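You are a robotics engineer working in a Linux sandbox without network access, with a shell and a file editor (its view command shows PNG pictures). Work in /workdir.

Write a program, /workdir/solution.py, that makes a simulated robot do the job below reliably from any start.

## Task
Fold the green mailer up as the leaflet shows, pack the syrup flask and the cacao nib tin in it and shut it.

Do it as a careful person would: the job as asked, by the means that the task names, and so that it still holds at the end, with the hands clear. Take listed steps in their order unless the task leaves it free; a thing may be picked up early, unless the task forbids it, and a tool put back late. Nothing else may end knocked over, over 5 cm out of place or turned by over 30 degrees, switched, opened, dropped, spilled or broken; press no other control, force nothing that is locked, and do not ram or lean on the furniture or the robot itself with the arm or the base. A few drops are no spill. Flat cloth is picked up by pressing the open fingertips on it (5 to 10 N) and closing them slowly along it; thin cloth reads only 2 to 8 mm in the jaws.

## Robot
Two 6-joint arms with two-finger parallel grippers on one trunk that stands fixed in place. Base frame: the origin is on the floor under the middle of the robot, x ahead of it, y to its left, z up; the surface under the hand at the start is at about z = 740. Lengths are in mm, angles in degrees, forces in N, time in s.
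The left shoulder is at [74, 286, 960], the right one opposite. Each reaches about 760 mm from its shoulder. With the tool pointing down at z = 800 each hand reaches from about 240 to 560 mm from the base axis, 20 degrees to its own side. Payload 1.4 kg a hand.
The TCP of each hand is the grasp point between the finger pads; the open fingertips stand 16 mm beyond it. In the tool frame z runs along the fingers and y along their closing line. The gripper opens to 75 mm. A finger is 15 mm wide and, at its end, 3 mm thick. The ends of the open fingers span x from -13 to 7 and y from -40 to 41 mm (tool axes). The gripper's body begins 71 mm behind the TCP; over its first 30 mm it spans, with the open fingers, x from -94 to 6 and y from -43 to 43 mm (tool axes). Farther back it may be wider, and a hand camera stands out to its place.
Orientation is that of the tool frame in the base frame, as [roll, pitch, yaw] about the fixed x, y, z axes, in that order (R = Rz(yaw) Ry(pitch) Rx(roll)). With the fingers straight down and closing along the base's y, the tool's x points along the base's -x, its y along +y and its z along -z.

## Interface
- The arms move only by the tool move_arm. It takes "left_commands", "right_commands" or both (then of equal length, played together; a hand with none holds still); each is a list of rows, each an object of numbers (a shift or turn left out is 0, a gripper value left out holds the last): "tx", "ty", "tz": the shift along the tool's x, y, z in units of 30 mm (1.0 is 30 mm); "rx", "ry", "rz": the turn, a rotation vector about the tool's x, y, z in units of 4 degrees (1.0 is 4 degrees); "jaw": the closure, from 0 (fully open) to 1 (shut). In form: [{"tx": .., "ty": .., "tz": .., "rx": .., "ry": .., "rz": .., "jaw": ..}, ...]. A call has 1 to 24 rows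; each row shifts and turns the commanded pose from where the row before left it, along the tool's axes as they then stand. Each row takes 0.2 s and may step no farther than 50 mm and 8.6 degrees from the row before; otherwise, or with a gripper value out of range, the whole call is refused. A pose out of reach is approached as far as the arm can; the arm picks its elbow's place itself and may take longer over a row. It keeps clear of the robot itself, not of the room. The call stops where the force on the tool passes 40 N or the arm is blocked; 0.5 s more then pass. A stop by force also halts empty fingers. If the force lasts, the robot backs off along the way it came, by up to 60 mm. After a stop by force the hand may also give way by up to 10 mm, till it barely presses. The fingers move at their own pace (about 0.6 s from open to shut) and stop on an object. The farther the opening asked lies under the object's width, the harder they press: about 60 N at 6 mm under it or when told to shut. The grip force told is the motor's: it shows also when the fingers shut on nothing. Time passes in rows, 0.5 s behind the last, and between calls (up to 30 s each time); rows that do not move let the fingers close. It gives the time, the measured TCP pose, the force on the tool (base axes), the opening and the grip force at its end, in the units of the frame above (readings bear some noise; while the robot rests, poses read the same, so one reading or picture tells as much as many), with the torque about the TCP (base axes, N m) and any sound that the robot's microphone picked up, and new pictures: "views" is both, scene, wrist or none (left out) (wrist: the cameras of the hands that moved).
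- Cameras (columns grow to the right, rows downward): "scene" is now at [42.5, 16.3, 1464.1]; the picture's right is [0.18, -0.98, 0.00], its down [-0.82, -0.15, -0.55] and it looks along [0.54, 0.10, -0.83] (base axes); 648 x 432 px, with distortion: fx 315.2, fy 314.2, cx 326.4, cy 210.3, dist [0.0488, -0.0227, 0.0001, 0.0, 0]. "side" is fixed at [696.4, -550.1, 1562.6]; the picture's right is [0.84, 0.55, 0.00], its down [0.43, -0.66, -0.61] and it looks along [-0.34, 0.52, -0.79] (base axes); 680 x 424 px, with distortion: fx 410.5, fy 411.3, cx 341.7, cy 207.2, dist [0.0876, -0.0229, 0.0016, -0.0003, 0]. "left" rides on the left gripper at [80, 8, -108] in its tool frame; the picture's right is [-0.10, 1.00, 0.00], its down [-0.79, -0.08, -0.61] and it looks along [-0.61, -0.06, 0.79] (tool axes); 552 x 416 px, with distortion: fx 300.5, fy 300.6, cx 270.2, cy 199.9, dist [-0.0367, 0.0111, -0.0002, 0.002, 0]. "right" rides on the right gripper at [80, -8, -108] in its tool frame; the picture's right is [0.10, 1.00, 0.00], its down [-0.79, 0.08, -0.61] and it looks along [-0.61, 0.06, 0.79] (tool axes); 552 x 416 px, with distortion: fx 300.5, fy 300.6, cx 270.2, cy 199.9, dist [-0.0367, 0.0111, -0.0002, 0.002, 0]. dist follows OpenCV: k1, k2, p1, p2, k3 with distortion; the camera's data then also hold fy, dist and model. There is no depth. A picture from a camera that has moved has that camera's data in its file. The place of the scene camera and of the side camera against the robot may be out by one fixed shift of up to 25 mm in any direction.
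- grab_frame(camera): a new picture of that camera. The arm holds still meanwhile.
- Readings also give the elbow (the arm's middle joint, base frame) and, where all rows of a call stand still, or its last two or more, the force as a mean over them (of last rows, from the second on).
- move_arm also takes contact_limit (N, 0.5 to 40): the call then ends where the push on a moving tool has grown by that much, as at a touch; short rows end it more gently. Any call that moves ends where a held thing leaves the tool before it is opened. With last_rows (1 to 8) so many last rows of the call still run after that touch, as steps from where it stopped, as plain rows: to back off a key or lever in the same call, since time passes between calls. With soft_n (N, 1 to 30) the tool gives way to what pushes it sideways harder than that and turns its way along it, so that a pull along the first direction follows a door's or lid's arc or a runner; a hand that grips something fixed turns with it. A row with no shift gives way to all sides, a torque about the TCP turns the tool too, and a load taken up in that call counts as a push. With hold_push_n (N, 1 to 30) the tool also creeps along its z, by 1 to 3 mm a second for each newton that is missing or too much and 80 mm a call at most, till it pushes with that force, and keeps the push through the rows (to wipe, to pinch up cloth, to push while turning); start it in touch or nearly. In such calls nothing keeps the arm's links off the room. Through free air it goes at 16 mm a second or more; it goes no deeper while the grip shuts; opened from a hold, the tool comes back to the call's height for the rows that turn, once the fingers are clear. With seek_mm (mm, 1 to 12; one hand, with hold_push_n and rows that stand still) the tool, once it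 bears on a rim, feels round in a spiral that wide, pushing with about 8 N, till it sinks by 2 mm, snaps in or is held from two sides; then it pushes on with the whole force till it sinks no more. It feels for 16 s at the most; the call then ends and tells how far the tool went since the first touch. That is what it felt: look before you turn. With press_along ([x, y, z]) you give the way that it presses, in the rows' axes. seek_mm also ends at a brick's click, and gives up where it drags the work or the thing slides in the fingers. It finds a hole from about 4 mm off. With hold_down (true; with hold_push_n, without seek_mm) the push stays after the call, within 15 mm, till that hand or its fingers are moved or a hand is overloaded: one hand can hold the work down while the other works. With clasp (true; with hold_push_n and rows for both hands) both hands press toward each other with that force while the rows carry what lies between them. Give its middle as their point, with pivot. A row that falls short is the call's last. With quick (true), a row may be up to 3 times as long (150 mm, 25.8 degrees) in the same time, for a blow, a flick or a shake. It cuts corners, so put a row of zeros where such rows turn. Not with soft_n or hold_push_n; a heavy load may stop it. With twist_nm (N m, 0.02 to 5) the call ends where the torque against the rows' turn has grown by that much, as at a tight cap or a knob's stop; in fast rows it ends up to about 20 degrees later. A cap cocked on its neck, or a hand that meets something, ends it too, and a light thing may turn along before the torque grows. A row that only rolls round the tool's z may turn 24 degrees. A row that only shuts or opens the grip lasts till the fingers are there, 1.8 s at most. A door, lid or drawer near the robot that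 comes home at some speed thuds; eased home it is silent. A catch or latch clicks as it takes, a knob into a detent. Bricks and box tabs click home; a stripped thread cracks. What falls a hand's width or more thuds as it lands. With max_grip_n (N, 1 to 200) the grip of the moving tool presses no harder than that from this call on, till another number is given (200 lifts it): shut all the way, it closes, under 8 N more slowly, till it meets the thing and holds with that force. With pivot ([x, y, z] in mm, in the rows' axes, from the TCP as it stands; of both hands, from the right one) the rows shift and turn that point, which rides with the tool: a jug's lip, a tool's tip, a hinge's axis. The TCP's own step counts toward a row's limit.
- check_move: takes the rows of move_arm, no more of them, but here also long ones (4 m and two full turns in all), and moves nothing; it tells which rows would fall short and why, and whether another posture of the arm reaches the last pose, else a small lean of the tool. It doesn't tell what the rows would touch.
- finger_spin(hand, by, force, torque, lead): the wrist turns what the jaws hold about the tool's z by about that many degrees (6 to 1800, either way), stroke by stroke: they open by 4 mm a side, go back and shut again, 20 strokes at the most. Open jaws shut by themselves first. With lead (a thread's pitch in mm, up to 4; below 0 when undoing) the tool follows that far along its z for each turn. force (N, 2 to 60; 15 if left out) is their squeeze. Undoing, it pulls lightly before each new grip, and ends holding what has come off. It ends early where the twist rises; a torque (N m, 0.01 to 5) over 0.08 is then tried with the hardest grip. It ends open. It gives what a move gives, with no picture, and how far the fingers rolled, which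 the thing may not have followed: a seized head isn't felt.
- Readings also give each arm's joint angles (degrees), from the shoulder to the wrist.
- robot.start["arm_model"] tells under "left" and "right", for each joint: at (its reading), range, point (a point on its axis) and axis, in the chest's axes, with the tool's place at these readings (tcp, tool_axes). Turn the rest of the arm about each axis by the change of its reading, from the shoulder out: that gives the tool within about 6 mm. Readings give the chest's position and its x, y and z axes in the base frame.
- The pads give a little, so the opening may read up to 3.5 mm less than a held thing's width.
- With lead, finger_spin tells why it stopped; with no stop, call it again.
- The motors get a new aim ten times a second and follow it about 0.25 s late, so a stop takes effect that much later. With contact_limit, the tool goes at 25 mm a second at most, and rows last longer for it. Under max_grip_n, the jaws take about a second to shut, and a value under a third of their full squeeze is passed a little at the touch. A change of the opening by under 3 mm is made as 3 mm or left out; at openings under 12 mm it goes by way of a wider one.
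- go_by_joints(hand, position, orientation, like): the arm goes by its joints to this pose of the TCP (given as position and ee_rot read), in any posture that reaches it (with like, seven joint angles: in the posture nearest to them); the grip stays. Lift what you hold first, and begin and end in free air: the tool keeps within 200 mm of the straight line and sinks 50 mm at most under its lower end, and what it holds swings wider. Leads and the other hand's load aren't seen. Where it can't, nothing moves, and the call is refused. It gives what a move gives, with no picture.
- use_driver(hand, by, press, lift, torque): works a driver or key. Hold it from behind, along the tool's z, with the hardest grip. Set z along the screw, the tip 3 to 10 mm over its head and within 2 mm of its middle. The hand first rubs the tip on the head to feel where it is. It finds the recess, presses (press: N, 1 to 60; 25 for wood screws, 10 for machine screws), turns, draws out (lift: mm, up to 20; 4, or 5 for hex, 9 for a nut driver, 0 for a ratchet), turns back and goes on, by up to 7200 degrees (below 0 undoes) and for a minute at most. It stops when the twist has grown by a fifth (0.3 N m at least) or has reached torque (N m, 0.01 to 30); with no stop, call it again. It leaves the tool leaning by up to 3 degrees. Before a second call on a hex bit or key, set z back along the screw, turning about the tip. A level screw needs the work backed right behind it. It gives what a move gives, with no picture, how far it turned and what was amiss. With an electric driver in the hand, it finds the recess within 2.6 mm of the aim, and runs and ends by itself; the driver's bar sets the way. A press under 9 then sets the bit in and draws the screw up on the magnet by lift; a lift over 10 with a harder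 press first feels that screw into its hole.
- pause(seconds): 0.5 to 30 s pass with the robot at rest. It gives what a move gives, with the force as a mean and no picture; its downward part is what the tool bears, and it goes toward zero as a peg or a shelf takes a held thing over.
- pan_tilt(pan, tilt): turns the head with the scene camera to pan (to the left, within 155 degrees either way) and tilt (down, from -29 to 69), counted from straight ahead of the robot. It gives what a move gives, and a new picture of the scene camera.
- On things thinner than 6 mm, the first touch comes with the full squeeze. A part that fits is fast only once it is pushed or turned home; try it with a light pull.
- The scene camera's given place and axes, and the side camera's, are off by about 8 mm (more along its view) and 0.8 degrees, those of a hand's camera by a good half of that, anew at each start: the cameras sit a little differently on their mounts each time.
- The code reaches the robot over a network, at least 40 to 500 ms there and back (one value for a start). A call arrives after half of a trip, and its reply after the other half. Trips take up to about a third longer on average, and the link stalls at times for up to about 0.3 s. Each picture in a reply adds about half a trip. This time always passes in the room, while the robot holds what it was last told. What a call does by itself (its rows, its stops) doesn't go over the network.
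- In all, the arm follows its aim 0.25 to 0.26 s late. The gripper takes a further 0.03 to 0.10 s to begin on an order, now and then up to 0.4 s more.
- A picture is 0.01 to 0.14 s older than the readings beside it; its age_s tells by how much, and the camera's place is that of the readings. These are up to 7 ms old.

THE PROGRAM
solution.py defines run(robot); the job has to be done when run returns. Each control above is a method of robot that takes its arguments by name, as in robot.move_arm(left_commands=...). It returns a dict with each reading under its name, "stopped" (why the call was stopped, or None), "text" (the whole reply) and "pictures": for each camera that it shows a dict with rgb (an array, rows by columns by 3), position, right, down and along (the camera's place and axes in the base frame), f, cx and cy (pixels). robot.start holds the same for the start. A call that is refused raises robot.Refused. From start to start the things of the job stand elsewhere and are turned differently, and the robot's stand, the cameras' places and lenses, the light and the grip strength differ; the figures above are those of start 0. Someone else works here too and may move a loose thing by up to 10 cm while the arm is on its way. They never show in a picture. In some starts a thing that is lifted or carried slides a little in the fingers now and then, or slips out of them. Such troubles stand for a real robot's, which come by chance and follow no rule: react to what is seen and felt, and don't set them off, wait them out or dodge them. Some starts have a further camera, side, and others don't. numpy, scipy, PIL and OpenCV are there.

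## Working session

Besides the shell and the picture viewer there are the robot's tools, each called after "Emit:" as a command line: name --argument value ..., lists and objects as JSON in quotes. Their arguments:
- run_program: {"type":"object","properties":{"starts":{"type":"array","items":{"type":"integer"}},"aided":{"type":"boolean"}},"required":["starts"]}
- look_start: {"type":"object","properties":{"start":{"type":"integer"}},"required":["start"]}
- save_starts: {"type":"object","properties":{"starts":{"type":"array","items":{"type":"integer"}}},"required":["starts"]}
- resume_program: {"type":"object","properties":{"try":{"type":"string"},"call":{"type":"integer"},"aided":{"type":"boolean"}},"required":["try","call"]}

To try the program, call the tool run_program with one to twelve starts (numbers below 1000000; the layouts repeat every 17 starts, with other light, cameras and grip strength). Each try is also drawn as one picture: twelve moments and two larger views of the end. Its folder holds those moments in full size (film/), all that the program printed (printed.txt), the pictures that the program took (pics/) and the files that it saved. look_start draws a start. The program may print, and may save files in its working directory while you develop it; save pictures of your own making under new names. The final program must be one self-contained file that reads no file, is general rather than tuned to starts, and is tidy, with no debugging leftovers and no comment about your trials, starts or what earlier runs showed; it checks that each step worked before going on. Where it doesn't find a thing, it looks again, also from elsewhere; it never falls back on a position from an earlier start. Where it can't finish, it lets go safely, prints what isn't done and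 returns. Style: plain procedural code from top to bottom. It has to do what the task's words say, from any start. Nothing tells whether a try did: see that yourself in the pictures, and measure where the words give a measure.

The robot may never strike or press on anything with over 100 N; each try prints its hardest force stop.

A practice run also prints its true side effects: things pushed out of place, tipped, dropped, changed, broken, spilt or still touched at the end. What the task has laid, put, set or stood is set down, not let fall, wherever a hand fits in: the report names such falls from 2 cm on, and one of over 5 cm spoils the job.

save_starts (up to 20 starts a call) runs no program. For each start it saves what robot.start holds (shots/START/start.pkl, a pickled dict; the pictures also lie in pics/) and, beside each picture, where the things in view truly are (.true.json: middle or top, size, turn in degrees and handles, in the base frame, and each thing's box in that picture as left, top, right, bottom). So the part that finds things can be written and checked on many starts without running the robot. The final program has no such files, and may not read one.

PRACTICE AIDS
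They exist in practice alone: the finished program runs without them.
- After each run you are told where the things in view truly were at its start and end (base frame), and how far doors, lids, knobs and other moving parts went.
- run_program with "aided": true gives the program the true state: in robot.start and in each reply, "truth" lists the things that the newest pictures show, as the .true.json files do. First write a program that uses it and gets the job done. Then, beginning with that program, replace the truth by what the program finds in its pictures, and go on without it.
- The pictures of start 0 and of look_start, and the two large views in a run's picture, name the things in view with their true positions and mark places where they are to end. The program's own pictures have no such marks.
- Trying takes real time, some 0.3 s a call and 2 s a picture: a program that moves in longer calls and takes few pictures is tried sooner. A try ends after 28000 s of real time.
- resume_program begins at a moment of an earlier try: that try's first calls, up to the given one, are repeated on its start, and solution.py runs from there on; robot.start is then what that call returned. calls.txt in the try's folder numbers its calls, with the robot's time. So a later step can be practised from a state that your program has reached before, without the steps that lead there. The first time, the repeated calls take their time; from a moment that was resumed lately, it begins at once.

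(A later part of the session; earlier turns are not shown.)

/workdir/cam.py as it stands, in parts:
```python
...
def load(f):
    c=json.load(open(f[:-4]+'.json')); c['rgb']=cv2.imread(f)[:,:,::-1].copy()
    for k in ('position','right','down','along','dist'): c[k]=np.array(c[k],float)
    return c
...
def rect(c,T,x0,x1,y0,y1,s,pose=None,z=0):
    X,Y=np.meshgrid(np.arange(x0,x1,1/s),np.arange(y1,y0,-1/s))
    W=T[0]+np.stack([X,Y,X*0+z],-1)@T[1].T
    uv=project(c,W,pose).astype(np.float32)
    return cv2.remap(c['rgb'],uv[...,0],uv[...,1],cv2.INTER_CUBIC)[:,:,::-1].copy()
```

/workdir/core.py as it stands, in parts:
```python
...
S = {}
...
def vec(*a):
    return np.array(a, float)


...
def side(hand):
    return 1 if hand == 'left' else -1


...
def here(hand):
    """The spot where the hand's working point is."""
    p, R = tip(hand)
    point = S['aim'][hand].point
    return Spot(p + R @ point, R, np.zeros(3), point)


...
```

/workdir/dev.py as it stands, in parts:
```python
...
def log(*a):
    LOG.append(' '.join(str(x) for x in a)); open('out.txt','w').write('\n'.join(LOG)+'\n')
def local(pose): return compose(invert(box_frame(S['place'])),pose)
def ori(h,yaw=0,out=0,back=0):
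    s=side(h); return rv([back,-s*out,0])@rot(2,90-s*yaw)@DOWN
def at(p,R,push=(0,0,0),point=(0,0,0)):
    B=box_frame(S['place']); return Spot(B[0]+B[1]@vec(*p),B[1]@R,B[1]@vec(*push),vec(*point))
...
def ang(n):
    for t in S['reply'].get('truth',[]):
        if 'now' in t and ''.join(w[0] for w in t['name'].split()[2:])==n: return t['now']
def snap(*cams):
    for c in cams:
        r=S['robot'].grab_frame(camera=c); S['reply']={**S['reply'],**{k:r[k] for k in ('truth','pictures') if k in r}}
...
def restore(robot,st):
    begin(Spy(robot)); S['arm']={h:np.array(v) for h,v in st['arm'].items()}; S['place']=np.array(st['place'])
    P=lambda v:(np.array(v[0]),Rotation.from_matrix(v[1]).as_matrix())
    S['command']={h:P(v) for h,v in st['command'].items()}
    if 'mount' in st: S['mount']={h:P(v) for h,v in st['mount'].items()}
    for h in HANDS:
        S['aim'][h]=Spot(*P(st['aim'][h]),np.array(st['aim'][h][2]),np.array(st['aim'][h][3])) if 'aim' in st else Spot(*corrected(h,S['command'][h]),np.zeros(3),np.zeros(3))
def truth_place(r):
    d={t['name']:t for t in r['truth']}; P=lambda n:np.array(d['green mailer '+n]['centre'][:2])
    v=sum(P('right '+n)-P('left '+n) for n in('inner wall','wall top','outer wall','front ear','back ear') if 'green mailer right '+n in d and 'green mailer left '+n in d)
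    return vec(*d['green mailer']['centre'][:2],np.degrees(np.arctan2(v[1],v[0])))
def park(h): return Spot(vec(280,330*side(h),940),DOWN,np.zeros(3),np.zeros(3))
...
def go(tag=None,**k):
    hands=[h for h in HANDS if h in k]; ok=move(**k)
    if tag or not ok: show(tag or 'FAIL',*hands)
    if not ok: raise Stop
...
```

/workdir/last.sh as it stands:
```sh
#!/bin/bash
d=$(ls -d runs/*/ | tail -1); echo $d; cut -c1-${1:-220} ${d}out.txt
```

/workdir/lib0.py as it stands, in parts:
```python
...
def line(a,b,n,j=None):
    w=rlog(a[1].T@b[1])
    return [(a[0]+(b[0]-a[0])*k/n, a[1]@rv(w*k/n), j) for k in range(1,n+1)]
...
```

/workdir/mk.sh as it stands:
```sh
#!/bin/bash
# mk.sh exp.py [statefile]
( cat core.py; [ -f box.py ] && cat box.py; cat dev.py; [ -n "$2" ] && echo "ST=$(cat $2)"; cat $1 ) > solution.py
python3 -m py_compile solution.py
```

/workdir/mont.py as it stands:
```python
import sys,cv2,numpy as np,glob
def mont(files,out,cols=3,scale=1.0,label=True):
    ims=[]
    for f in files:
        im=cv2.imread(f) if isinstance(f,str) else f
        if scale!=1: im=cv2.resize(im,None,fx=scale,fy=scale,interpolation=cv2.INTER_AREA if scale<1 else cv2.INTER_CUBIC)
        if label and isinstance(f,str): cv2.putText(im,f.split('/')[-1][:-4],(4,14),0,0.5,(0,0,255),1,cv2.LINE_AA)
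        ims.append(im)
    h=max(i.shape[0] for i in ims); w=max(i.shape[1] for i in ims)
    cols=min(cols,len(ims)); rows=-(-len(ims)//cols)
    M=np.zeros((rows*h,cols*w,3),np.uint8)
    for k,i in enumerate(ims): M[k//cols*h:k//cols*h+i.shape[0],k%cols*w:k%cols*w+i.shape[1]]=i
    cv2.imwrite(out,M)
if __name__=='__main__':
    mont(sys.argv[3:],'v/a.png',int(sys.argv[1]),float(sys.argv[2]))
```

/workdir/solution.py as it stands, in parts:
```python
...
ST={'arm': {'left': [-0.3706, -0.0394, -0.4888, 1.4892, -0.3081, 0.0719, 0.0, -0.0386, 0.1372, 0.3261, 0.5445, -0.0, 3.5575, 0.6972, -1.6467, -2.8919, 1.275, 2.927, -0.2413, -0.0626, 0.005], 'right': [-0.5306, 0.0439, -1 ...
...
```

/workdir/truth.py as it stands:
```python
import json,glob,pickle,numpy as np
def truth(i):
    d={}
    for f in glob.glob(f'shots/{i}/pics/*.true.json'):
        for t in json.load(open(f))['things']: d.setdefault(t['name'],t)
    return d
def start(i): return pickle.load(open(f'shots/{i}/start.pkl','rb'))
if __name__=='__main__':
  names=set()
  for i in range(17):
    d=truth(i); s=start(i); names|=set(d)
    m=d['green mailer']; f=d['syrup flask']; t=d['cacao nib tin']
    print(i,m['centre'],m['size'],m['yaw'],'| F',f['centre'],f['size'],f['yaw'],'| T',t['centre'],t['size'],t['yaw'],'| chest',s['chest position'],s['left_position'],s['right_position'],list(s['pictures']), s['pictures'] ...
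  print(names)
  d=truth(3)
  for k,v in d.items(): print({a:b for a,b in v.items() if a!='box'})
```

```bash
cd /workdir && cat > e2.py <<'EOF'
def main(robot):
    restore(robot,ST); snap('scene')
    h='left'; x=-40; gap=50
    Rr=ori('right',90,35,0); H=lambda z,F=(0,0,0): at((12,26,z),Rr,F)
    def P(r,a,z=0,N=0,T=0):
        u=vec(0,-np.cos(np.radians(a)),np.sin(np.radians(a))); t=vec(0,u[2],-u[1])
        return at(vec(x,-56.5,z)+r*u,R,-N*u+T*t,off)
    first=True
    for o,N in (((70,13,10),3.5),((70,13,10),3.5),((65,15,18),3.5),((70,13,2),3.5)):
        R=ori(h,*o); off=vec(7,gap/2,0); log('TRY',o,N,np.round(R*100))
        if R[1,1]>0: off[1]*=-1
        if first:
            go(left=P(76,0,50),right=H(50),gap=dict(left=gap,right=50))
            go('hold',right=[H(7),H(7,(0,-1,-14))],left=[P(76,0,10),P(76,0,1,0,-2)],step=15); first=False
        else: go('down',left=[P(76,0,10),P(76,0,1,0,-2)],step=15)
        z0=local(here(h))[0][2]
        go('edge',left=[P(68,0,z0,2,-2),P(68,0,z0,N+.5,-2)],step=4); log('     ',ang('fw'))
        for c in [(0,2),(4,),(7,),(10,15),(20,26),(32,38,45)]:
            go(str(c[-1]),left=[P(68,a,z0,N,.5) for a in c],step=9); log('     ',ang('fw'),np.round(68*np.sin(np.radians(ang('fw')))-local(here(h))[0][2]+z0,2))
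            if c[-1]>6 and ang('fw')<2: break
        a=c[-1]
        go('off',left=[P(68,a,z0,0,0),P(84,a,z0+8)],step=12)
        if ang('fw')>8: break
EOF
./mk.sh e2.py runs/008_start1/cal.state && python3 dry.py 2,9
```

```text
    TRY (70, 13, 10) 3.5 [[-91. -35.  22.]
 [-32.  93.  17.]
 [-27.   9. -96.]]
1 t4 lr 15 | hands 15.9 f+1.4 f+1.4 14 | cmd 11.5 f+1.4 f+1.4 14 | plate 35.4 cam  l 12
2 t7 lr 10 | hands 15.9 f+1.4 f+1.4 1 | cmd -8.8 f+1.3 body 7 | plate 35.9 cam  l 7
    ^ hold
3 t8 l 5 | hands 7.9 f+1.4 f+1.4 2 | cmd -4.6 f+1.4 body 1
    ^ edge
          45
4 t10 l 2 | hands 7.8 f+1.3 f+1.4 1 | cmd 0.4 f+1.3 body 0
    ^ 2
          45 46.13
5 t11 l 1 | hands 7.7 f+1.3 f+1.4 0 | cmd 3.5 f+1.3 body 0
    ^ 4
          45 43.77
6 t12 l 1 | hands 7.4 f+1.4 f+1.4 0 | cmd 5.8 f+1.3 body 0
    ^ 7
          45 40.22
7 t13 l 2 | hands 6.5 f+1.3 f+1.4 1 | cmd 8.1 f+1.3 body 0
    ^ 15
          45 30.9
8 t14 l 2 | hands 5.0 f+1.3 body 1 | cmd 15.7 f+1.3 body 0
    ^ 26
          45 18.65
9 t15 l 3 | hands -8.0 f+1.4 body 2 | cmd 16.8 f-1.1 f+1.4 2
    ^ 45
          45 0.25
10 t17 l 4 | hands -8.0 f+1.4 body 0 | cmd 23.1 f-1.0 f+1.4 0
    ^ off
```

```bash
cd /workdir && sed -i "s/at((12,26,z),Rr,F)/at((10,62,z),Rr,F)/; s/right=50))/right=66))/; s/x=-40; gap=50/x=-35; gap=44/" e2.py && ./mk.sh e2.py runs/008_start1/cal.state && python3 dry.py 2,9 | grep -v '^  '
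```

```text
 [-32.  93.  17.]
 [-27.   9. -96.]]
1 t4 lr 15 | plate 33.7 cam  l 12
2 t7 lr 10 | cmd 20.3 f+1.3 f+1.4 9 | plate 33.4 cam  l 9
3 t8 l 5 | cmd 4.1 f+1.2 f+1.4 4 | plate 38.7 cam  l 0
4 t10 l 2 | cmd 3.5 f+1.2 f+1.4 0
5 t11 l 1 | cmd 5.9 f+1.2 f+1.4 0
6 t12 l 1 | cmd 7.7 f+1.2 f+1.4 0
7 t13 l 2 | cmd 9.5 f+1.2 f+1.4 0
8 t14 l 2 | hands 39.0 f+1.3 f+1.4 1 | cmd 13.9 f+1.1 f+1.4 0
9 t15 l 3 | hands 33.1 f+1.4 f+1.4 2 | cmd 17.7 f+1.1 f+1.4 0
10 t17 l 4 | hands 33.1 f+1.4 f+1.4 0 | cmd 23.3 f+1.0 f+1.4 0
```

Emit:
resume_program --try "runs/008_start1" --call 16 --aided true

```text
start 1: the program ran to its end; ended at 82 s after 26 calls; force stops 0; side effects: kit box is still touched; kit box back is still touched; picture: runs/022_start1/film.png
truly, at the start (base frame, mm): green mailer middle [377.0, 31.0, 741.0], turned -87.0 degrees; syrup flask middle [363.0, 335.0, 751.0], turned 62.0 degrees; green mailer inside top [381.0, 31.0, 743.0], turned -87.0 degrees; cacao nib tin middle [369.0, -333.0, 750.0], turned 85.0 degrees; green mailer left outer wall middle [370.0, 159.0, 741.0], turned to -0.0 degrees (shut 90.0, open 0.0); green mailer left wall top middle [368.0, 197.0, 741.0], turned to 0.0 degrees (shut 90.0, open 0.0); green mailer right front ear middle [294.0, -89.0, 741.0], turned to -0.0 degrees (shut 90.0, open 0.0); green mailer left inner wall middle [366.0, 234.0, 741.0], turned to 0.0 degrees (shut 90.0, open 0.0); green mailer right outer wall middle [384.0, -97.0, 741.0], turned to -0.0 degrees (shut 90.0, open 0.0); green mailer right wall top middle [386.0, -134.0, 741.0], turned to 0.0 degrees (shut 90.0, open 0.0); green mailer left front ear middle [281.0, 141.0, 741.0], turned to -0.0 degrees (shut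 90.0, open 0.0); green mailer right inner wall middle [388.0, -172.0, 741.0], turned to 0.0 degrees (shut 90.0, open 0.0); green mailer left back ear middle [460.0, 151.0, 741.0], turned to 0.0 degrees (shut 90.0, open 0.0); green mailer front wall middle [287.0, 26.0, 741.0], turned to 0.0 degrees (shut 90.0, open 0.0); green mailer right back ear middle [473.0, -79.0, 741.0], turned to 0.0 degrees (shut 90.0, open 0.0); green mailer back wall middle [468.0, 36.0, 741.0], turned to -0.0 degrees (shut 90.0, open 0.0)
truly, at the end (base frame, mm): green mailer middle [377.0, 31.0, 741.0], turned -87.0 degrees; syrup flask middle [363.0, 335.0, 751.0], turned 62.0 degrees; green mailer inside top [381.0, 31.0, 743.0], turned -87.0 degrees; cacao nib tin middle [369.0, -333.0, 750.0], turned 85.0 degrees; green mailer back wall middle [468.0, 36.0, 741.0], turned to -0.0 degrees (shut 90.0, open 0.0); green mailer front wall middle [287.0, 26.0, 741.0], turned to -0.0 degrees (shut 90.0, open 0.0); green mailer left front ear middle [281.0, 141.0, 742.0], turned to 0.0 degrees (shut 90.0, open 0.0); green mailer right back ear middle [473.0, -79.0, 742.0], turned to 0.0 degrees (shut 90.0, open 0.0); green mailer lid middle [557.0, 41.0, 741.0], turned to 0.0 degrees (shut 90.0, open 0.0); green mailer right outer wall middle [384.0, -97.0, 741.0], turned to 0.0 degrees (shut 90.0, open 0.0); green mailer left back ear middle [460.0, 151.0, 742.0], turned to 0.0 degrees (shut 90.0, open 0.0); green mailer right lid wing middle [563.0, -66.0, 742.0], turned to 0.0 degrees (shut 90.0, open 0.0); green mailer left outer wall middle [370.0, 159.0, 741.0], turned to 0.0 degrees (shut 90.0, open 0.0); green mailer right wall top middle [386.0, -134.0, 741.0], turned to -0.0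 degrees (shut 90.0, open 0.0); green mailer right front ear middle [294.0, -89.0, 742.0], turned to 0.0 degrees (shut 90.0, open 0.0); green mailer left wall top middle [368.0, 197.0, 741.0], turned to -0.0 degrees (shut 90.0, open 0.0)
truly, parts that move: green mailer left outer wall turns from 90 (shut) to 0 (open) degrees: -0 at the start, -0 to -0 on the way, 0 at the end; green mailer left wall top turns from 90 (shut) to 0 (open) degrees: 0 at the start, 0 to 0 on the way, -0 at the end; green mailer right front ear turns from 90 (shut) to 0 (open) degrees: -0 at the start, -0 to -0 on the way, 0 at the end; green mailer left inner wall turns from 90 (shut) to 0 (open) degrees: 0 at the start, 0 to 0 on the way, 0 at the end; green mailer right outer wall turns from 90 (shut) to 0 (open) degrees: -0 at the start, -0 to -0 on the way, 0 at the end; green mailer right wall top turns from 90 (shut) to 0 (open) degrees: 0 at the start, 0 to 0 on the way, -0 at the end; green mailer left front ear turns from 90 (shut) to 0 (open) degrees: -0 at the start, -0 to -0 on the way, 0 at the end; green mailer right inner wall turns from 90 (shut) to 0 (open) degrees: 0 at the start, 0 to 0 on the way, 0 at the end
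```

```bash
cd /workdir && ./last.sh 150
```

```text
runs/022_start1/
TRY (70, 13, 10) 3.5 [[-91. -35.  22.]
 [-32.  93.  17.]
 [-27.   9. -96.]]
hold t 50.8 | l [ -37.6 -133.2    1.2] lag [ 2.6  0.7 -0.2] F [-2.  -0.9  4.8] o 44 | r [ 8.  66.8  9.7] lag [ 2.  -4.8 -2.7] F [-0.2  4.7 15. ] o 66 
edge t 52.7 | l [ -38.9 -127.5    1.7] lag [ 3.9  3.  -0.6] F [ 1.  -4.   2.5] o 45 | box(377,31,741,-87,t0)
      -0.0
2 t 53.9 | l [ -38.8 -127.6    2.2] lag [3.8 3.1 1.3] F [-1.  -4.3 -0.3] o 45 | box(377,31,741,-87,t0)
      -0.0 -1.04
4 t 54.9 | l [ -35.  -114.6    5.4] lag [-0.  -9.8  0.5] F [-0.4 -1.4  0.3] o 44 | box(377,31,741,-87,t0)
      -0.0 -4.2
7 t 55.9 | l [ -27.8 -107.    11.8] lag [ -7.2 -17.   -2.3] F [ 0.6 -0.2 -1.6] o 44 | box(377,31,741,-87,t0)
      -0.0 -10.61
off t 57.5 | l [ -33.1 -138.9   19.2] lag [-1.9 -1.   0.2] F [ 0.8  0.7 -1.3] o 44 | box(377,31,741,-87,t0)
TRY (70, 13, 10) 3.5 [[-91. -35.  22.]
 [-32.  93.  17.]
 [-27.   9. -96.]]
down t 58.7 | l [ -36.4 -135.9    1.4] lag [ 1.4  3.4 -0.4] F [-0.8 -0.8  6.4] o 44 | box(377,31,741,-87,t0)
edge t 60.5 | l [ -38.3 -127.5    1.7] lag [ 3.3  3.  -0.3] F [ 0.3 -5.5  2.7] o 45 | box(377,31,741,-87,t0)
      -0.0
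2 t 61.7 | l [ -38.4 -127.6    2. ] lag [3.4 3.2 1.7] F [-0.9 -3.6  1. ] o 45 | box(377,31,741,-87,t0)
      -0.0 -0.65
4 t 62.7 | l [ -37.5 -126.5    3.1] lag [2.5 2.2 3. ] F [-0.3 -3.7  0.4] o 45 | box(377,31,741,-87,t0)
      -0.0 -1.76
7 t 63.7 | l [ -34.6 -112.5    9.7] lag [ -0.4 -11.5  -0. ] F [ 0.   0.4 -0.8] o 44 | box(377,31,741,-87,t0)
      -0.0 -8.31
off t 65.3 | l [ -32.9 -138.1   19.5] lag [-2.1 -1.8  0.1] F [ 1.1  0.5 -0.7] o 44 | box(377,31,741,-87,t0)
TRY (65, 15, 18) 3.5 [[-86. -45.  25.]
 [-37.  88.  31.]
 [-36.  17. -92.]]
down t 66.7 | l [ -37.4 -134.7    1.7] lag [ 2.4  2.2 -0.7] F [-0.7 -0.7  7.4] o 44 | box(377,31,741,-87,t0)
edge t 68.3 | l [ -40.7 -128.1    0.9] lag [5.7 3.6 0.7] F [-1.7 -4.8  1.7] o 45 | box(377,31,741,-87,t0)
      -0.0
2 t 69.6 | l [ -40.6 -127.7    1.5] lag [5.6 3.2 2.5] F [-1.  -3.6 -0.4] o 45 | box(377,31,741,-87,t0)
      -0.0 0.14
4 t 70.5 | l [ -31.4 -113.1    9.5] lag [ -3.6 -11.2  -3.1] F [-0.3 -0.7 -1.3] o 44 | box(377,31,741,-87,t0)
      -0.0 -7.81
7 t 71.5 | l [ -28.1 -106.2   14.9] lag [ -6.9 -17.8  -4.9] F [0.8 0.6 0.3] o 44 | box(377,31,741,-87,t0)
      -0.0 -13.22
off t 73.2 | l [ -33.4 -139.1   18.6] lag [-1.6 -0.7  1.3] F [1.  1.1 0.5] o 44 | box(377,31,741,-87,t0)
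TRY (70, 13, 2) 3.5 [[-91. -34.  22.]
 [-34.  94.   3.]
 [-22.  -4. -97.]]
down t 74.8 | l [ -35.7 -133.4    4.9] lag [ 0.7  0.9 -3.9] F [-0.7 -1.4  5.7] o 44 | box(377,31,741,-87,t0)
edge t 76.6 | l [-27.6 -99.5   7.7] lag [ -7.4 -25.   -2.8] F [-0.9 -0.7 -0.3] o 44 | box(377,31,741,-87,t0)
      -0.0
2 t 77.8 | l [-27.2 -99.9   8.4] lag [ -7.8 -24.6  -1.1] F [-0.7 -0.5 -0.8] o 44 | box(377,31,741,-87,t0)
      -0.0 -3.48
4 t 78.8 | l [ -26.8 -100.1   10.4] lag [ -8.2 -24.3  -0.7] F [-0.2 -1.1 -1.4] o 44 | box(377,31,741,-87,t0)
      -0.0 -5.49
7 t 79.8 | l [-25.8 -99.8  14.3] lag [ -9.2 -24.2  -1.1] F [ 1.1  0.3 -1.1] o 44 | box(377,31,741,-87,t0)
      -0.0 -9.34
off t 81.5 | l [ -32.3 -137.1   22.3] lag [-2.7 -2.8  0.9] F [ 0.   0.5 -1.1] o 44 | box(377,31,741,-87,t0)
```

```bash
cd /workdir && for d in runs/0*; do echo $d $(ls $d/pics 2>/dev/null | grep -c png) $(ls $d/pics 2>/dev/null | grep png | sed 's/.*_//' | sort | uniq -c | tr '\n' ' '); done; ls v | head -30; cat cam.py mont.py
```

```text
runs/002_start1 16 9 left.png 3 right.png 3 scene.png 1 side.png
runs/003_start1 21 12 left.png 5 right.png 2 scene.png 2 side.png
runs/004_start1 13 4 left.png 4 right.png 4 scene.png 1 side.png
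runs/005_start1 10 4 left.png 4 right.png 1 scene.png 1 side.png
runs/006_start1 57 27 left.png 27 right.png 2 scene.png 1 side.png
runs/006_start12 57 27 left.png 27 right.png 2 scene.png 1 side.png
runs/007_start1 18 7 left.png 7 right.png 3 scene.png 1 side.png
runs/008_start1 18 7 left.png 7 right.png 3 scene.png 1 side.png
runs/009_start1 0
runs/010_start1 6 4 left.png 2 scene.png
runs/011_start1 5 4 left.png 1 scene.png
runs/012_start1 1 1 scene.png
runs/013_start1 4 1 left.png 2 scene.png 1 side.png
runs/014_start1 1 1 scene.png
runs/015_start1 2 1 scene.png 1 side.png
runs/016_start1 1 1 scene.png
runs/017_start1 1 1 scene.png
runs/018_start1 1 1 scene.png
runs/019_start1 2 1 scene.png 1 side.png
runs/020_start1 1 1 scene.png
runs/021_start1 2 1 scene.png 1 side.png
runs/022_start1 1 1 scene.png
a.png
m0.png
m1.png
mosaic.png
import json,cv2,numpy as np
def load(f):
    c=json.load(open(f[:-4]+'.json')); c['rgb']=cv2.imread(f)[:,:,::-1].copy()
    for k in ('position','right','down','along','dist'): c[k]=np.array(c[k],float)
    return c
def campose(c):
    R=np.column_stack([c['right'],c['down'],c['along']]); u,_,v=np.linalg.svd(R); return np.array(c['position'],float),u@v
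def project(c,X,pose=None):
    p,R=pose or campose(c); Y=(np.asarray(X,float)-p)@R
    x=Y[...,0]/Y[...,2]; y=Y[...,1]/Y[...,2]; k1,k2,p1,p2,k3=c['dist']; r=np.minimum(x*x+y*y,2.5)
    g=1+k1*r+k2*r*r+k3*r**3
    return np.stack([c['f']*(x*g+2*p1*x*y+p2*(r+2*x*x))+c['cx'],c['fy']*(y*g+p1*(r+2*y*y)+2*p2*x*y)+c['cy']],-1)
def rect(c,T,x0,x1,y0,y1,s,pose=None,z=0):
    X,Y=np.meshgrid(np.arange(x0,x1,1/s),np.arange(y1,y0,-1/s))
    W=T[0]+np.stack([X,Y,X*0+z],-1)@T[1].T
    uv=project(c,W,pose).astype(np.float32)
    return cv2.remap(c['rgb'],uv[...,0],uv[...,1],cv2.INTER_CUBIC)[:,:,::-1].copy()
import sys,cv2,numpy as np,glob
def mont(files,out,cols=3,scale=1.0,label=True):
    ims=[]
    for f in files:
        im=cv2.imread(f) if isinstance(f,str) else f
        if scale!=1: im=cv2.resize(im,None,fx=scale,fy=scale,interpolation=cv2.INTER_AREA if scale<1 else cv2.INTER_CUBIC)
        if label and isinstance(f,str): cv2.putText(im,f.split('/')[-1][:-4],(4,14),0,0.5,(0,0,255),1,cv2.LINE_AA)
        ims.append(im)
    h=max(i.shape[0] for i in ims); w=max(i.shape[1] for i in ims)
    cols=min(cols,len(ims)); rows=-(-len(ims)//cols)
    M=np.zeros((rows*h,cols*w,3),np.uint8)
    for k,i in enumerate(ims): M[k//cols*h:k//cols*h+i.shape[0],k%cols*w:k%cols*w+i.shape[1]]=i
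    cv2.imwrite(out,M)
if __name__=='__main__':
    mont(sys.argv[3:],'v/a.png',int(sys.argv[1]),float(sys.argv[2]))
```

```bash
cd /workdir && sed -n '/^def run(robot)/,$p' runs/008_start1/solution.py | tail -30 | cut -c1-220; grep -n -A22 'def dev_calibrate' runs/008_start1/solution.py | cut -c1-220; cut -c1-170 runs/014_start1/out.txt | head -60
```

```text
def run(robot):
    dev_calibrate(robot); snap('scene'); mark('cal')
    for h in HANDS:
        s=side(h)
        for p,o in [((-s*50,0),(0,10,0)),((-s*130,-150),(90,0,0)),((-s*30,0),(90,30,0))]:
            R=ori(h,*o)
            move(h,W((*p,40),R)); 
            for z in (10,6,3,0,-3,-6,-10):
                move(h,W((*p,z),R),rest=2); show('touch',h)
            move(h,W((*p,60),R))
        move(h,park(h))
389:def dev_calibrate(robot):
390-    begin(robot)
391-    S['mount']={h:compose(invert(reading(h)),camera_pose(robot.start['pictures'][h])) for h in HANDS}
392-    move_both(park('left'),park('right')); snap('scene')
393-    guess=truth_place(S['reply']); S['place']=guess
394-    views={h:[] for h in HANDS}; tips={h:[] for h in HANDS}
395-    for h in HANDS:
396-        s=side(h)
397-        for p,o,gap in [((-s*40,-10,110),(0,10,0),75),((-s*10,-20,80),(45,25,0),0),((-s*50,40,80),(90,20,10),0),((s*10,30,100),(90,15,25),0),((-s*30,-40,70),(30,0,0),0),((-s*90,0,70),(100,0,0),0)]:
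398-            pose=W(p,ori(h,*o)); log(h,ik(h,pose))
399-            move(h,pose,gap=gap,rest=1,views='wrist'); r=S['reply']
400-            tips[h]+=fingertips(h,r)
401-            f=fit_flat(r['pictures'][h],local(compose(tip(h),mount(h,S['arm'][h]))))
402-            if f: f['q']=ik(h,reading(h))[0]; views[h].append(f)
403-            log('  ',f and f['count'],[t[1] for t in tips[h][-2:]])
404-        move(h,park(h))
405-    log('cal',calibrate(views,tips,robot.start['pictures'],guess,vec(.3,.3,.1)),S['place'],S['arm'])
406-def run(robot):
407-    dev_calibrate(robot); snap('scene'); mark('cal')
408-    for h in HANDS:
409-        s=side(h)
410-        for p,o in [((-s*50,0),(0,10,0)),((-s*130,-150),(90,0,0)),((-s*30,0),(90,30,0))]:
411-            R=ori(h,*o)
hold t 50.6 | l tip [50.8  2.7  6.3] lag [ -0.8  -2.7 -28.3] F [-5.  -2.  13.7] o 74.9 | box(377,31,741,-87,t0)
== pad5 [37.4 -0.  -3.3] (array([ 16.5,  41. , 102.3,  35.6,  85.1,  13.4]), np.float64(52.434449278353554))
down t 54.6 | r tip [249.4   1.3   2. ] lag [-1.4 -1.4 -1.9] F [-0.2  0.2 -0.2] o 74.6 | box(377,31,741,-87,t0)
edge t 57.0 | r tip [235.   -0.    2.6] lag [-13.2  -0.1   0.9] F [ 3.2 -0.4  0.2] o 74.9 | box(377,31,741,-87,t0)
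4 t 58.4 | r tip [234.9  -0.2   3.7] lag [-13.1   0.    3.7] F [ 4.  -0.4 -0.8] o 74.9 | box(377,31,741,-87,t0)
     row=0.5
8 t 59.8 | r tip [234.9  -0.3   6.1] lag [-13.1   0.2   5.5] F [ 3.2  0.7 -2.3] o 74.9 | box(377,31,741,-87,t0)
     row=1.0
12 t 61.2 | r tip [234.8   0.1   9.9] lag [-13.   -0.2   5.7] F [ 1.3  0.2 -0.5] o 74.9 | box(377,31,741,-87,t0) row=2
     riw=0.7 rwt=0.9 row=2.1
18 t 62.8 | r tip [226.2  -1.   15.1] lag [-4.4  0.9  5.5] F [ 0.1 -0.9 -1.4] o 74.6 | box(377,31,741,-87,t0)
     riw=0.8 rwt=1.0
26 t 64.6 | r tip [225.   -1.2  23.9] lag [-3.2  1.   4.3] F [ 0.1 -1.6  0.5] o 74.6 | box(377,31,741,-87,t0)
     riw=0.8 rwt=1.0
out t 66.4 | r tip [258.6   0.2  25.9] lag [ 1.4 -0.3  2.2] F [-1.  -1.1 -0.6] o 74.6 | box(377,31,741,-87,t0)
     riw=0.8 rwt=1.0
== pad15 [36.2 -0.  -9.7] (array([ 11.7,  39.6, 104.7,  33.5,  75.2,   8.9]), np.float64(54.5372848502211))
down t 69.4 | r tip [246.9   1.2   1.7] lag [ 1.1 -1.2 -1.6] F [ 0.9 -0.2 -0.4] o 74.6 | box(377,31,741,-87,t0)
edge t 71.8 | r tip [234.9  -1.2   1.7] lag [-12.8   1.1   1.6] F [ 2.9 -0.4  0.2] o 74.9 | box(377,31,741,-87,t0)
4 t 73.2 | r tip [235.   -1.1   2.9] lag [-12.9   0.9   4.5] F [ 4.3 -0.4 -0.8] o 74.9 | box(377,31,741,-87,t0)
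     riw=0.8 rwt=0.7 row=0.6
8 t 74.6 | r tip [235.2  -1.5   3.9] lag [-13.1   1.3   7.4] F [ 3.   0.4 -1.1] o 74.9 | box(377,31,741,-87,t0)
     riw=0.8 rwt=0.7 row=0.9
12 t 76.0 | r tip [234.9  -1.3   8.8] lag [-12.8   1.    6.6] F [ 1.9  0.1 -0.2] o 74.9 | box(377,31,741,-87,t0) row=3
     riw=0.8 rwt=1.1 row=2.6
18 t 77.6 | r tip [234.4  -1.6  14.4] lag [-12.2   1.4   7. ] F [ 2.9 -0.7  0.2] o 74.9 | box(377,31,741,-87,t0) riw=2 row=4 rwt=2
     riw=1.9 rwt=2.2 row=3.8
26 t 79.4 | r tip [233.8  -1.5  21.6] lag [-11.7   1.4   7.8] F [ 1.6  1.5 -2.1] o 74.9 | box(377,31,741,-87,t0) riw=3 row=5 rwt=4
     riw=3.2 rwt=3.5 row=5.4
out t 81.2 | r tip [258.    0.7  24.5] lag [ 2.  -0.8  3.2] F [-0.5  0.8 -0.6] o 74.6 | box(377,31,741,-87,t0)
     riw=0.7 rwt=0.5
== str5 [-5.   0.   0.4] (array([  3.7,  33.7, 118.3,  27.9,  85. ,  90.6]), np.float64(27.420171461337375))
down t 86.4 | r tip [246.9   1.2   1.5] lag [ 1.1 -1.2 -1.5] F [ 0.   0.3 -0.1] o 20.5 | box(377,31,741,-87,t0)
edge t 88.9 | r tip [237.3   0.3   1. ] lag [-15.6  -0.2   0.2] F [ 6.3 -0.5  5.1] o 20.5 | box(377,31,741,-87,t0)
4 t 90.3 | r tip [237.5   0.1   1.6] lag [-15.9  -0.1   3.6] F [ 4.1 -0.4  0.4] o 20.5 | box(377,31,741,-87,t0)
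     riw=0.6 rwt=0.5
8 t 91.7 | r tip [237.3  -0.1   2.2] lag [-15.7   0.2   7. ] F [ 4.4 -0.8 -0.7] o 20.5 | box(377,31,741,-87,t0)
     riw=0.6 rwt=0.5
12 t 93.0 | r tip [237.5   0.1   6.1] lag [-15.8  -0.1   7.1] F [ 5.2  1.4 -0.9] o 20.5 | box(377,31,741,-87,t0) row=2
     riw=0.6 rwt=0.5 row=1.8
18 t 94.6 | r tip [237.2  -0.1  11.8] lag [-15.5   0.1   7.4] F [ 3.1 -0.1 -0.5] o 20.5 | box(377,31,741,-87,t0) row=3 rwt=2
     riw=1.5 rwt=1.7 row=3.1
26 t 96.5 | r tip [236.4  -0.4  20.2] lag [-14.7   0.4   7. ] F [ 3.   0.8 -2.4] o 20.5 | box(377,31,741,-87,t0) riw=3 row=5 rwt=4
     riw=3.2 rwt=3.5 row=4.6
out t 98.3 | r tip [259.1  -2.4  23.6] lag [0.9 2.4 3.8] F [-0.5  0.6 -0.7] o 20.5 | box(377,31,741,-87,t0)
     riw=0.7 rwt=0.6
== closed25 [-1.8  0.   0.8] (array([  1.5,  42.7, 105.3,  32.8,  65. ,  -1.8]), np.float64(55.1754831645639))
down t 103.5 | r tip [249.3   0.9   2. ] lag [-1.3 -0.9 -2. ] F [0.3 0.9 1.4] o 0.0 | box(377,31,741,-87,t0)
edge t 105.9 | r tip [236.1   1.2   1.7] lag [-14.4  -1.2   0.3] F [4.5 1.  4.1] o 0.0 | box(377,31,741,-87,t0)
4 t 107.3 | r tip [235.8   1.1   2.1] lag [-14.2  -1.1   3.8] F [4.5 0.3 1.1] o 0.0 | box(377,31,741,-87,t0)
     riw=0.7 rwt=0.6
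8 t 108.7 | r tip [235.9   1.2   2.9] lag [-14.3  -1.1   7. ] F [ 4.   1.7 -0.5] o 0.0 | box(377,31,741,-87,t0)
     riw=0.7 rwt=0.6
12 t 110.1 | r tip [236.2   1.    5.9] lag [-14.6  -0.9   8. ] F [3.8 0.6 0.8] o 0.0 | box(377,31,741,-87,t0)
     riw=0.7 rwt=0.6 row=1.4
18 t 111.7 | r tip [235.8   0.6  12.7] lag [-14.2  -0.5   7.3] F [2.9 1.8 0.3] o 0.0 | box(377,31,741,-87,t0) row=3
     riw=1.2 rwt=1.5 row=3.3
26 t 113.5 | r tip [234.7   0.5  19.3] lag [-13.1  -0.5   8.6] F [ 4.2  0.4 -1.1] o 0.0 | box(377,31,741,-87,t0) riw=2 row=5 rwt=3
     riw=2.5 rwt=2.8 row=4.8
out t 115.3 | r tip [260.2  -1.8  25.6] lag [-0.2  1.8  2.5] F [-0.9 -1.  -0.3] o 0.0 | box(377,31,741,-87,t0)
```

```bash
cd /workdir && python3 mont.py 6 0.42 runs/003_start1/pics/*left.png runs/003_start1/pics/*right.png runs/010_start1/pics/*left.png runs/011_start1/pics/0*left.png
```

```text
(no output)
```

View /workdir/v/a.png

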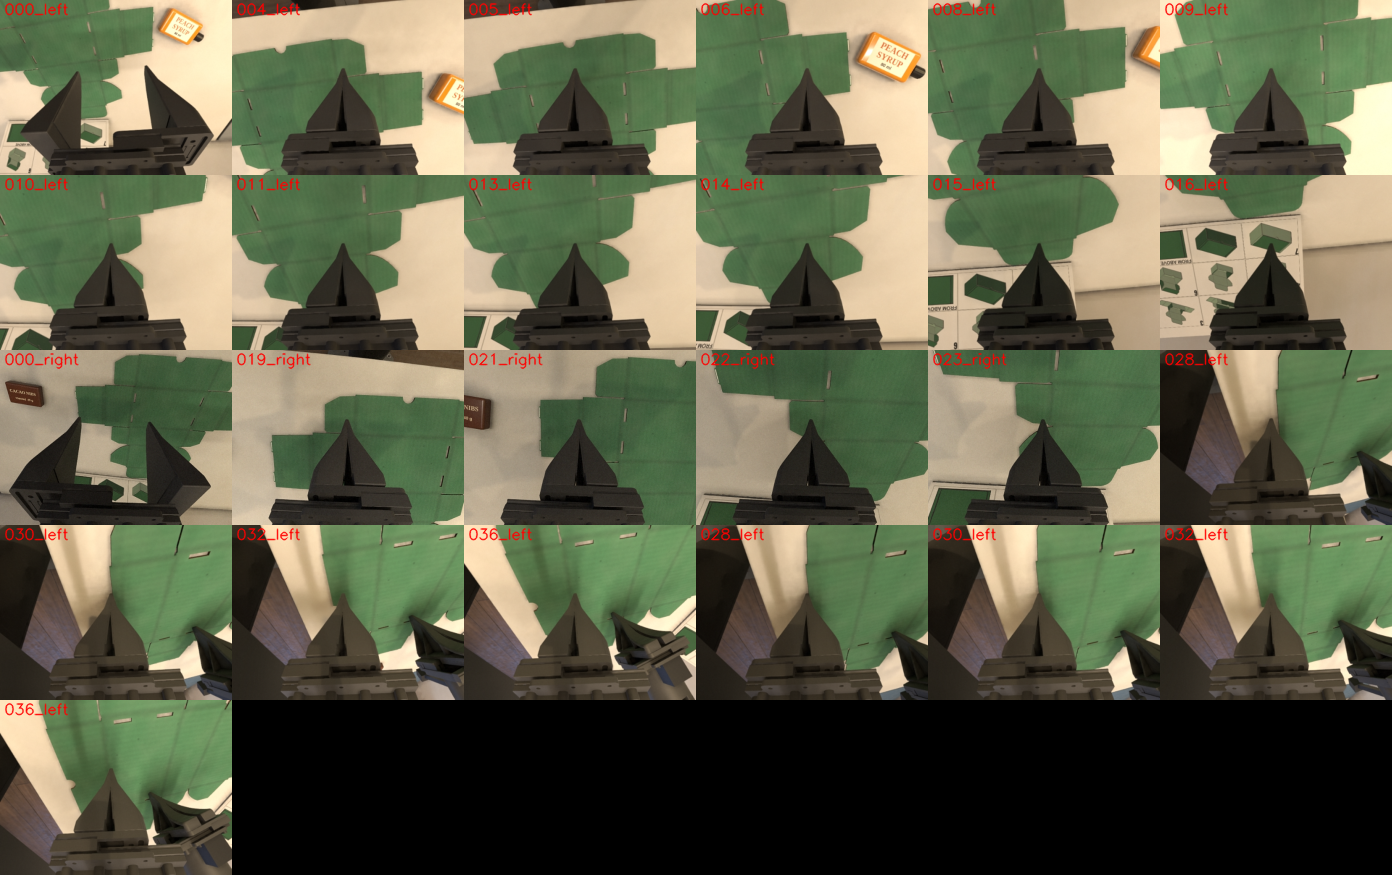

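```bash
cd /workdir && python3 -c "
import cv2,numpy as np
from mont import mont
def crop(f,u,v,w,h,s,g=.45):
    im=cv2.imread(f)[v:v+h,u:u+w].astype(float)/255
    return cv2.resize(np.uint8(255*im**g),None,fx=s,fy=s,interpolation=cv2.INTER_CUBIC)
a=crop('runs/003_start1/pics/006_left.png',200,150,130,170,3.6)
b=crop('runs/003_start1/pics/000_left.png',100,150,130,170,3.6)
c=crop('runs/003_start1/pics/000_left.png',310,150,130,170,3.6)
mont([a,b,c],'v/a.png',3)
"
```

```text
(no output)
```

View /workdir/v/a.png

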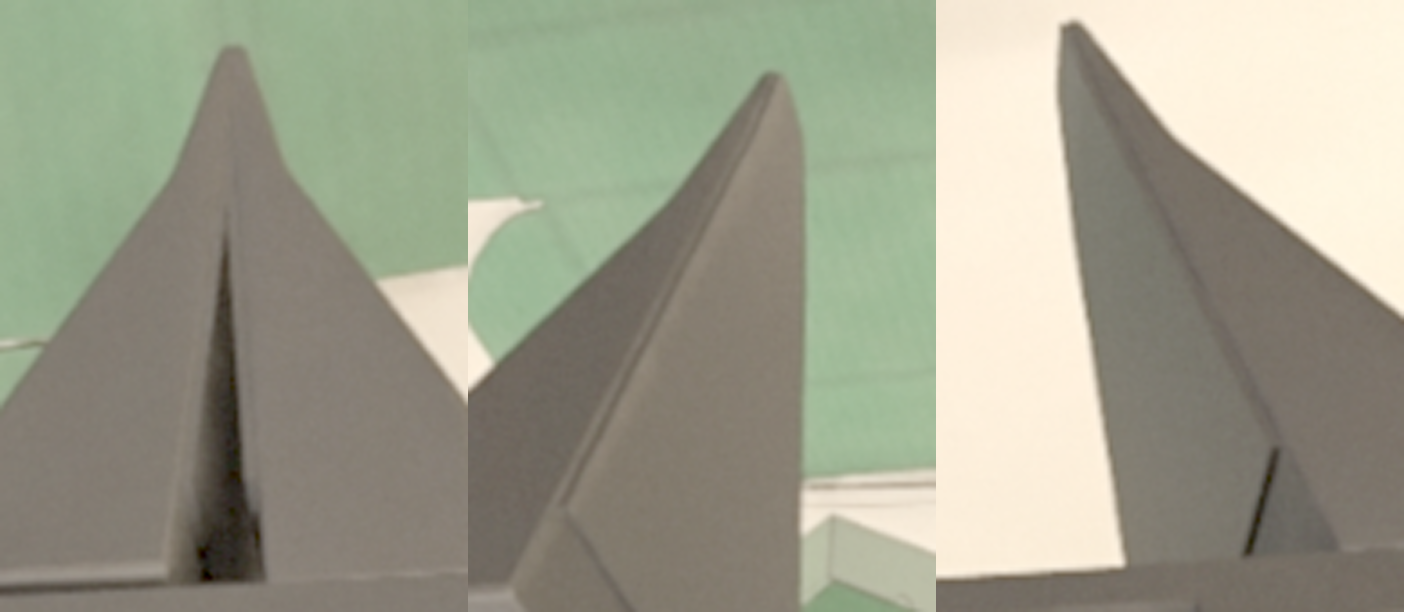

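```bash
cd /workdir
cat > t.py <<'EOF'
import numpy as np,cv2,glob
from cam import *
from truth import *
from mont import mont
ims=[]
for i in range(17):
    c=load(glob.glob(f'shots/{i}/pics/*scene.png')[0])
    T=(np.array([0,0,740.]),np.array([[0,1,0],[-1,0,0],[0,0,1.]]))
    s=.2
    im=rect(c,T,-680,680,0,950,s)
    for x in range(0,1000,100): cv2.line(im,(0,int((950-x)*s)),(6,int((950-x)*s)),(0,0,255))
    cv2.line(im,(int(260*s),int(790*s)),(int(1100*s),int(790*s)),(0,0,255)); cv2.line(im,(136,0),(136,190),(255,0,0))
    m=[t for t in truth(i) if t['name']=='green mailer'][0] if not isinstance(truth(i),dict) else truth(i)['green mailer']
    cv2.putText(im,'%d: %d,%d,%d'%(i,m['centre'][0],m['centre'][1],m['yaw']),(8,14),0,.45,(0,0,255),1,cv2.LINE_AA)
    ims.append(im)
mont(ims,'v/a.png',5)
EOF
python3 t.py
```

```text
(no output)
```

View /workdir/v/a.png

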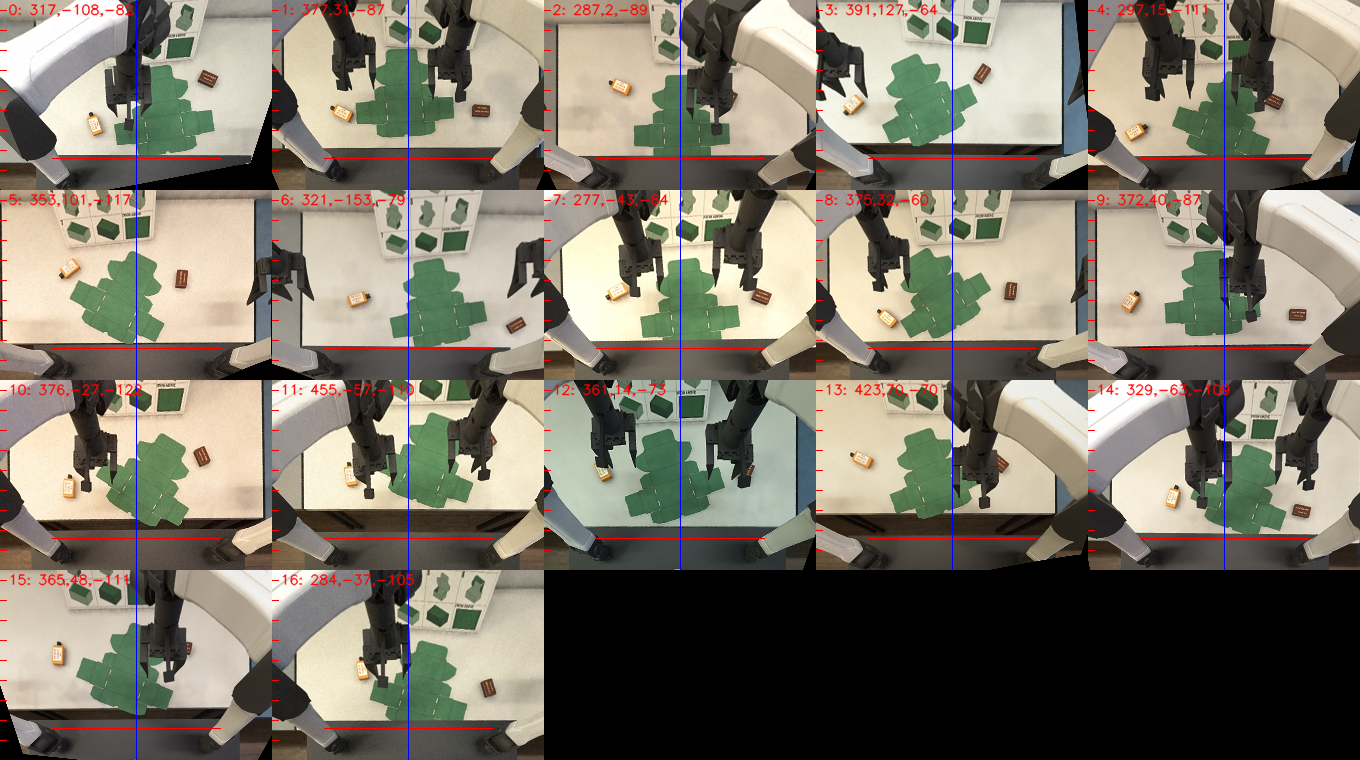

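```bash
cd /workdir && cat > e3.py <<'EOF'
def A(*n): return [ang(k) for k in n]
def edge_pose(h,e,lean,gap,yaw=0,back=0):
    R=ori(h,yaw,lean,back); off=vec(0,gap/2,0)
    if R[2,1]>0: off=-off
    s=-side(h)
    def P(d,z,N=0,T=0): return at((e[0]-s*d,e[1],z),R,(-s*N,0,T),off)
    return P
def ratchet(h,e,lean,gap,N,names,lift=12,**k):
    P=edge_pose(h,e,lean,gap,**k); log('RATCHET',lean,gap,N)
    go('down',step=20,gap=gap,**{h:[P(-7,14),P(-7,1,0,-2)]}); z0=local(here(h))[0][2]
    go('edge',step=4,**{h:[P(0,z0,2,-2),P(0,z0,N+.5,-2)]}); log('    ',A(*names))
    go('up',step=4,**{h:[P(0,z0,N,0),P(.3,z0+lift,N,1)]}); log('    ',A(*names))
    go('off',step=12,**{h:[P(0,z0+lift,0,0),P(-14,z0+lift+4)]}); log('    ',A(*names))
def scoop(h,e,lean,gap,names,**k):
    P=edge_pose(h,e,lean,gap,**k); log('SCOOP',lean,gap)
    go('down',step=20,gap=gap,**{h:[P(-8,14),P(-8,1,0,-2)]}); z0=local(here(h))[0][2]; log('    ',A(*names))
    go('edge',step=4,**{h:[P(0,z0,2,-2),P(3,z0,3,-2)]}); log('    ',A(*names))
    go('in',step=4,views='wrist',**{h:[P(12,z0,4,-2)]}); log('    ',A(*names)); snap('scene')
    go('up',step=4,**{h:[P(12,z0+12,3,1)]}); log('    ',A(*names))
    return P,z0
def main(robot):
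    restore(robot,ST); snap('scene')
    Rl=ori('left',90,20,0); H=lambda x,y,z,F=(0,0,0): at((x,y,z),Rl,F)
    go(left=H(0,0,50),gap=66)
    go('press',left=[H(0,0,7),H(0,0,5,(0,0,-10))],step=20)
    go('drag',left=[H(0,-55,5,(0,-3,-10))],step=12)
    go('held',left=[H(0,-55,5,(0,0,-12))],step=12)
    if not globals().get('DRY'): S['place']=truth_place(S['reply'])
    else: S['place']=S['place']+[-55,0,0]
    n=('row','rwt','riw'); e=(235.7,0)
    go(right=edge_pose('right',e,45,30)(-10,60),gap=30)
    ratchet('right',e,45,30,3,n)
    ratchet('right',e,12,40,3,n)
    P,z0=scoop('right',e,45,30,n)
    go('out',right=[P(-14,z0+14),P(-14,80)])
    n=('bw','l','rlw'); e=(142.5,196)
    go(left=[H(0,0,5),H(0,0,20),H(0,85,20)],right=edge_pose('right',e,12,40,back=10)(-10,60),gap=dict(right=40))
    go('hold',left=[H(0,85,7),H(0,85,5,(0,0,-14))],step=20)
    ratchet('right',e,12,40,3,n,8)
    P,z0=scoop('right',e,35,30,n)
    go('out',right=[P(-14,z0+14),P(-14,80)])
EOF
./mk.sh e3.py runs/008_start1/cal.state && python3 dry.py | grep -v '^  '
```

```text
1 t3 l 13
2 t5 l 6
3 t7 l 6
4 t9 l 2
5 t11 r 7
6 t12 r 4
7 t14 r 3
8 t16 r 5
9 t17 r 3
10 t19 r 6
11 t20 r 3
12 t22 r 5
13 t24 r 4
14 t26 r 6
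15 t27 r 4
16 t29 r 3 | box 10.7 f-1.1 riw r 2
17 t30 r 3 | box 14.2 f-1.1 riw r 0
18 t32 r 4
19 t35 lr 11
20 t37 l 5
21 t38 r 5 | ik 5 r [19 73 35 63 78 17] 2
22 t40 r 3 | ik 4 r [21 75 35 60 74 19] 2
23 t41 r 4 | ik 4 r [21 74 34 61 75 19] 0
24 t43 r 4 | ik 4 r [21 74 33 63 76 19] 0
25 t45 r 6 | ik 9 r [17 69 43 58 72 15] 0
26 t47 r 4
27 t48 r 3 | box 13.0 f-1.1 rlw r 2
28 t49 r 3
29 t51 r 4 | ik 11 r [11 62 47 60 55 10] 3
```

```bash
cd /workdir && python3 - <<'EOF'
s=open('e3.py').read()
s=s.replace("""    n=('bw','l','rlw'); e=(142.5,196)
""","""    n=('bw','l','rlw'); e=(142.5,196)
    go(right=park('right')); S['place']=S['place']+[0,0,-25]
    go('turn',left=H(0,0,5,(0,0,-12)))
    if not globals().get('DRY'): snap('scene'); S['place']=truth_place(S['reply'])
""").replace(",back=10)",")")
open('e3.py','w').write(s)
EOF
./mk.sh e3.py runs/008_start1/cal.state && python3 dry.py | grep -v '^  ' | tail -14
```

```text
18 t32 r 4
19 t34 r 7
20 t36 l 4
21 t39 lr 12
22 t41 l 5
23 t42 r 4
24 t44 r 3
25 t45 r 4
26 t47 r 4
27 t49 r 6
28 t50 r 4
29 t52 r 3 | box 12.8 f-1.1 rlw r 2
30 t53 r 3
31 t55 r 4
```

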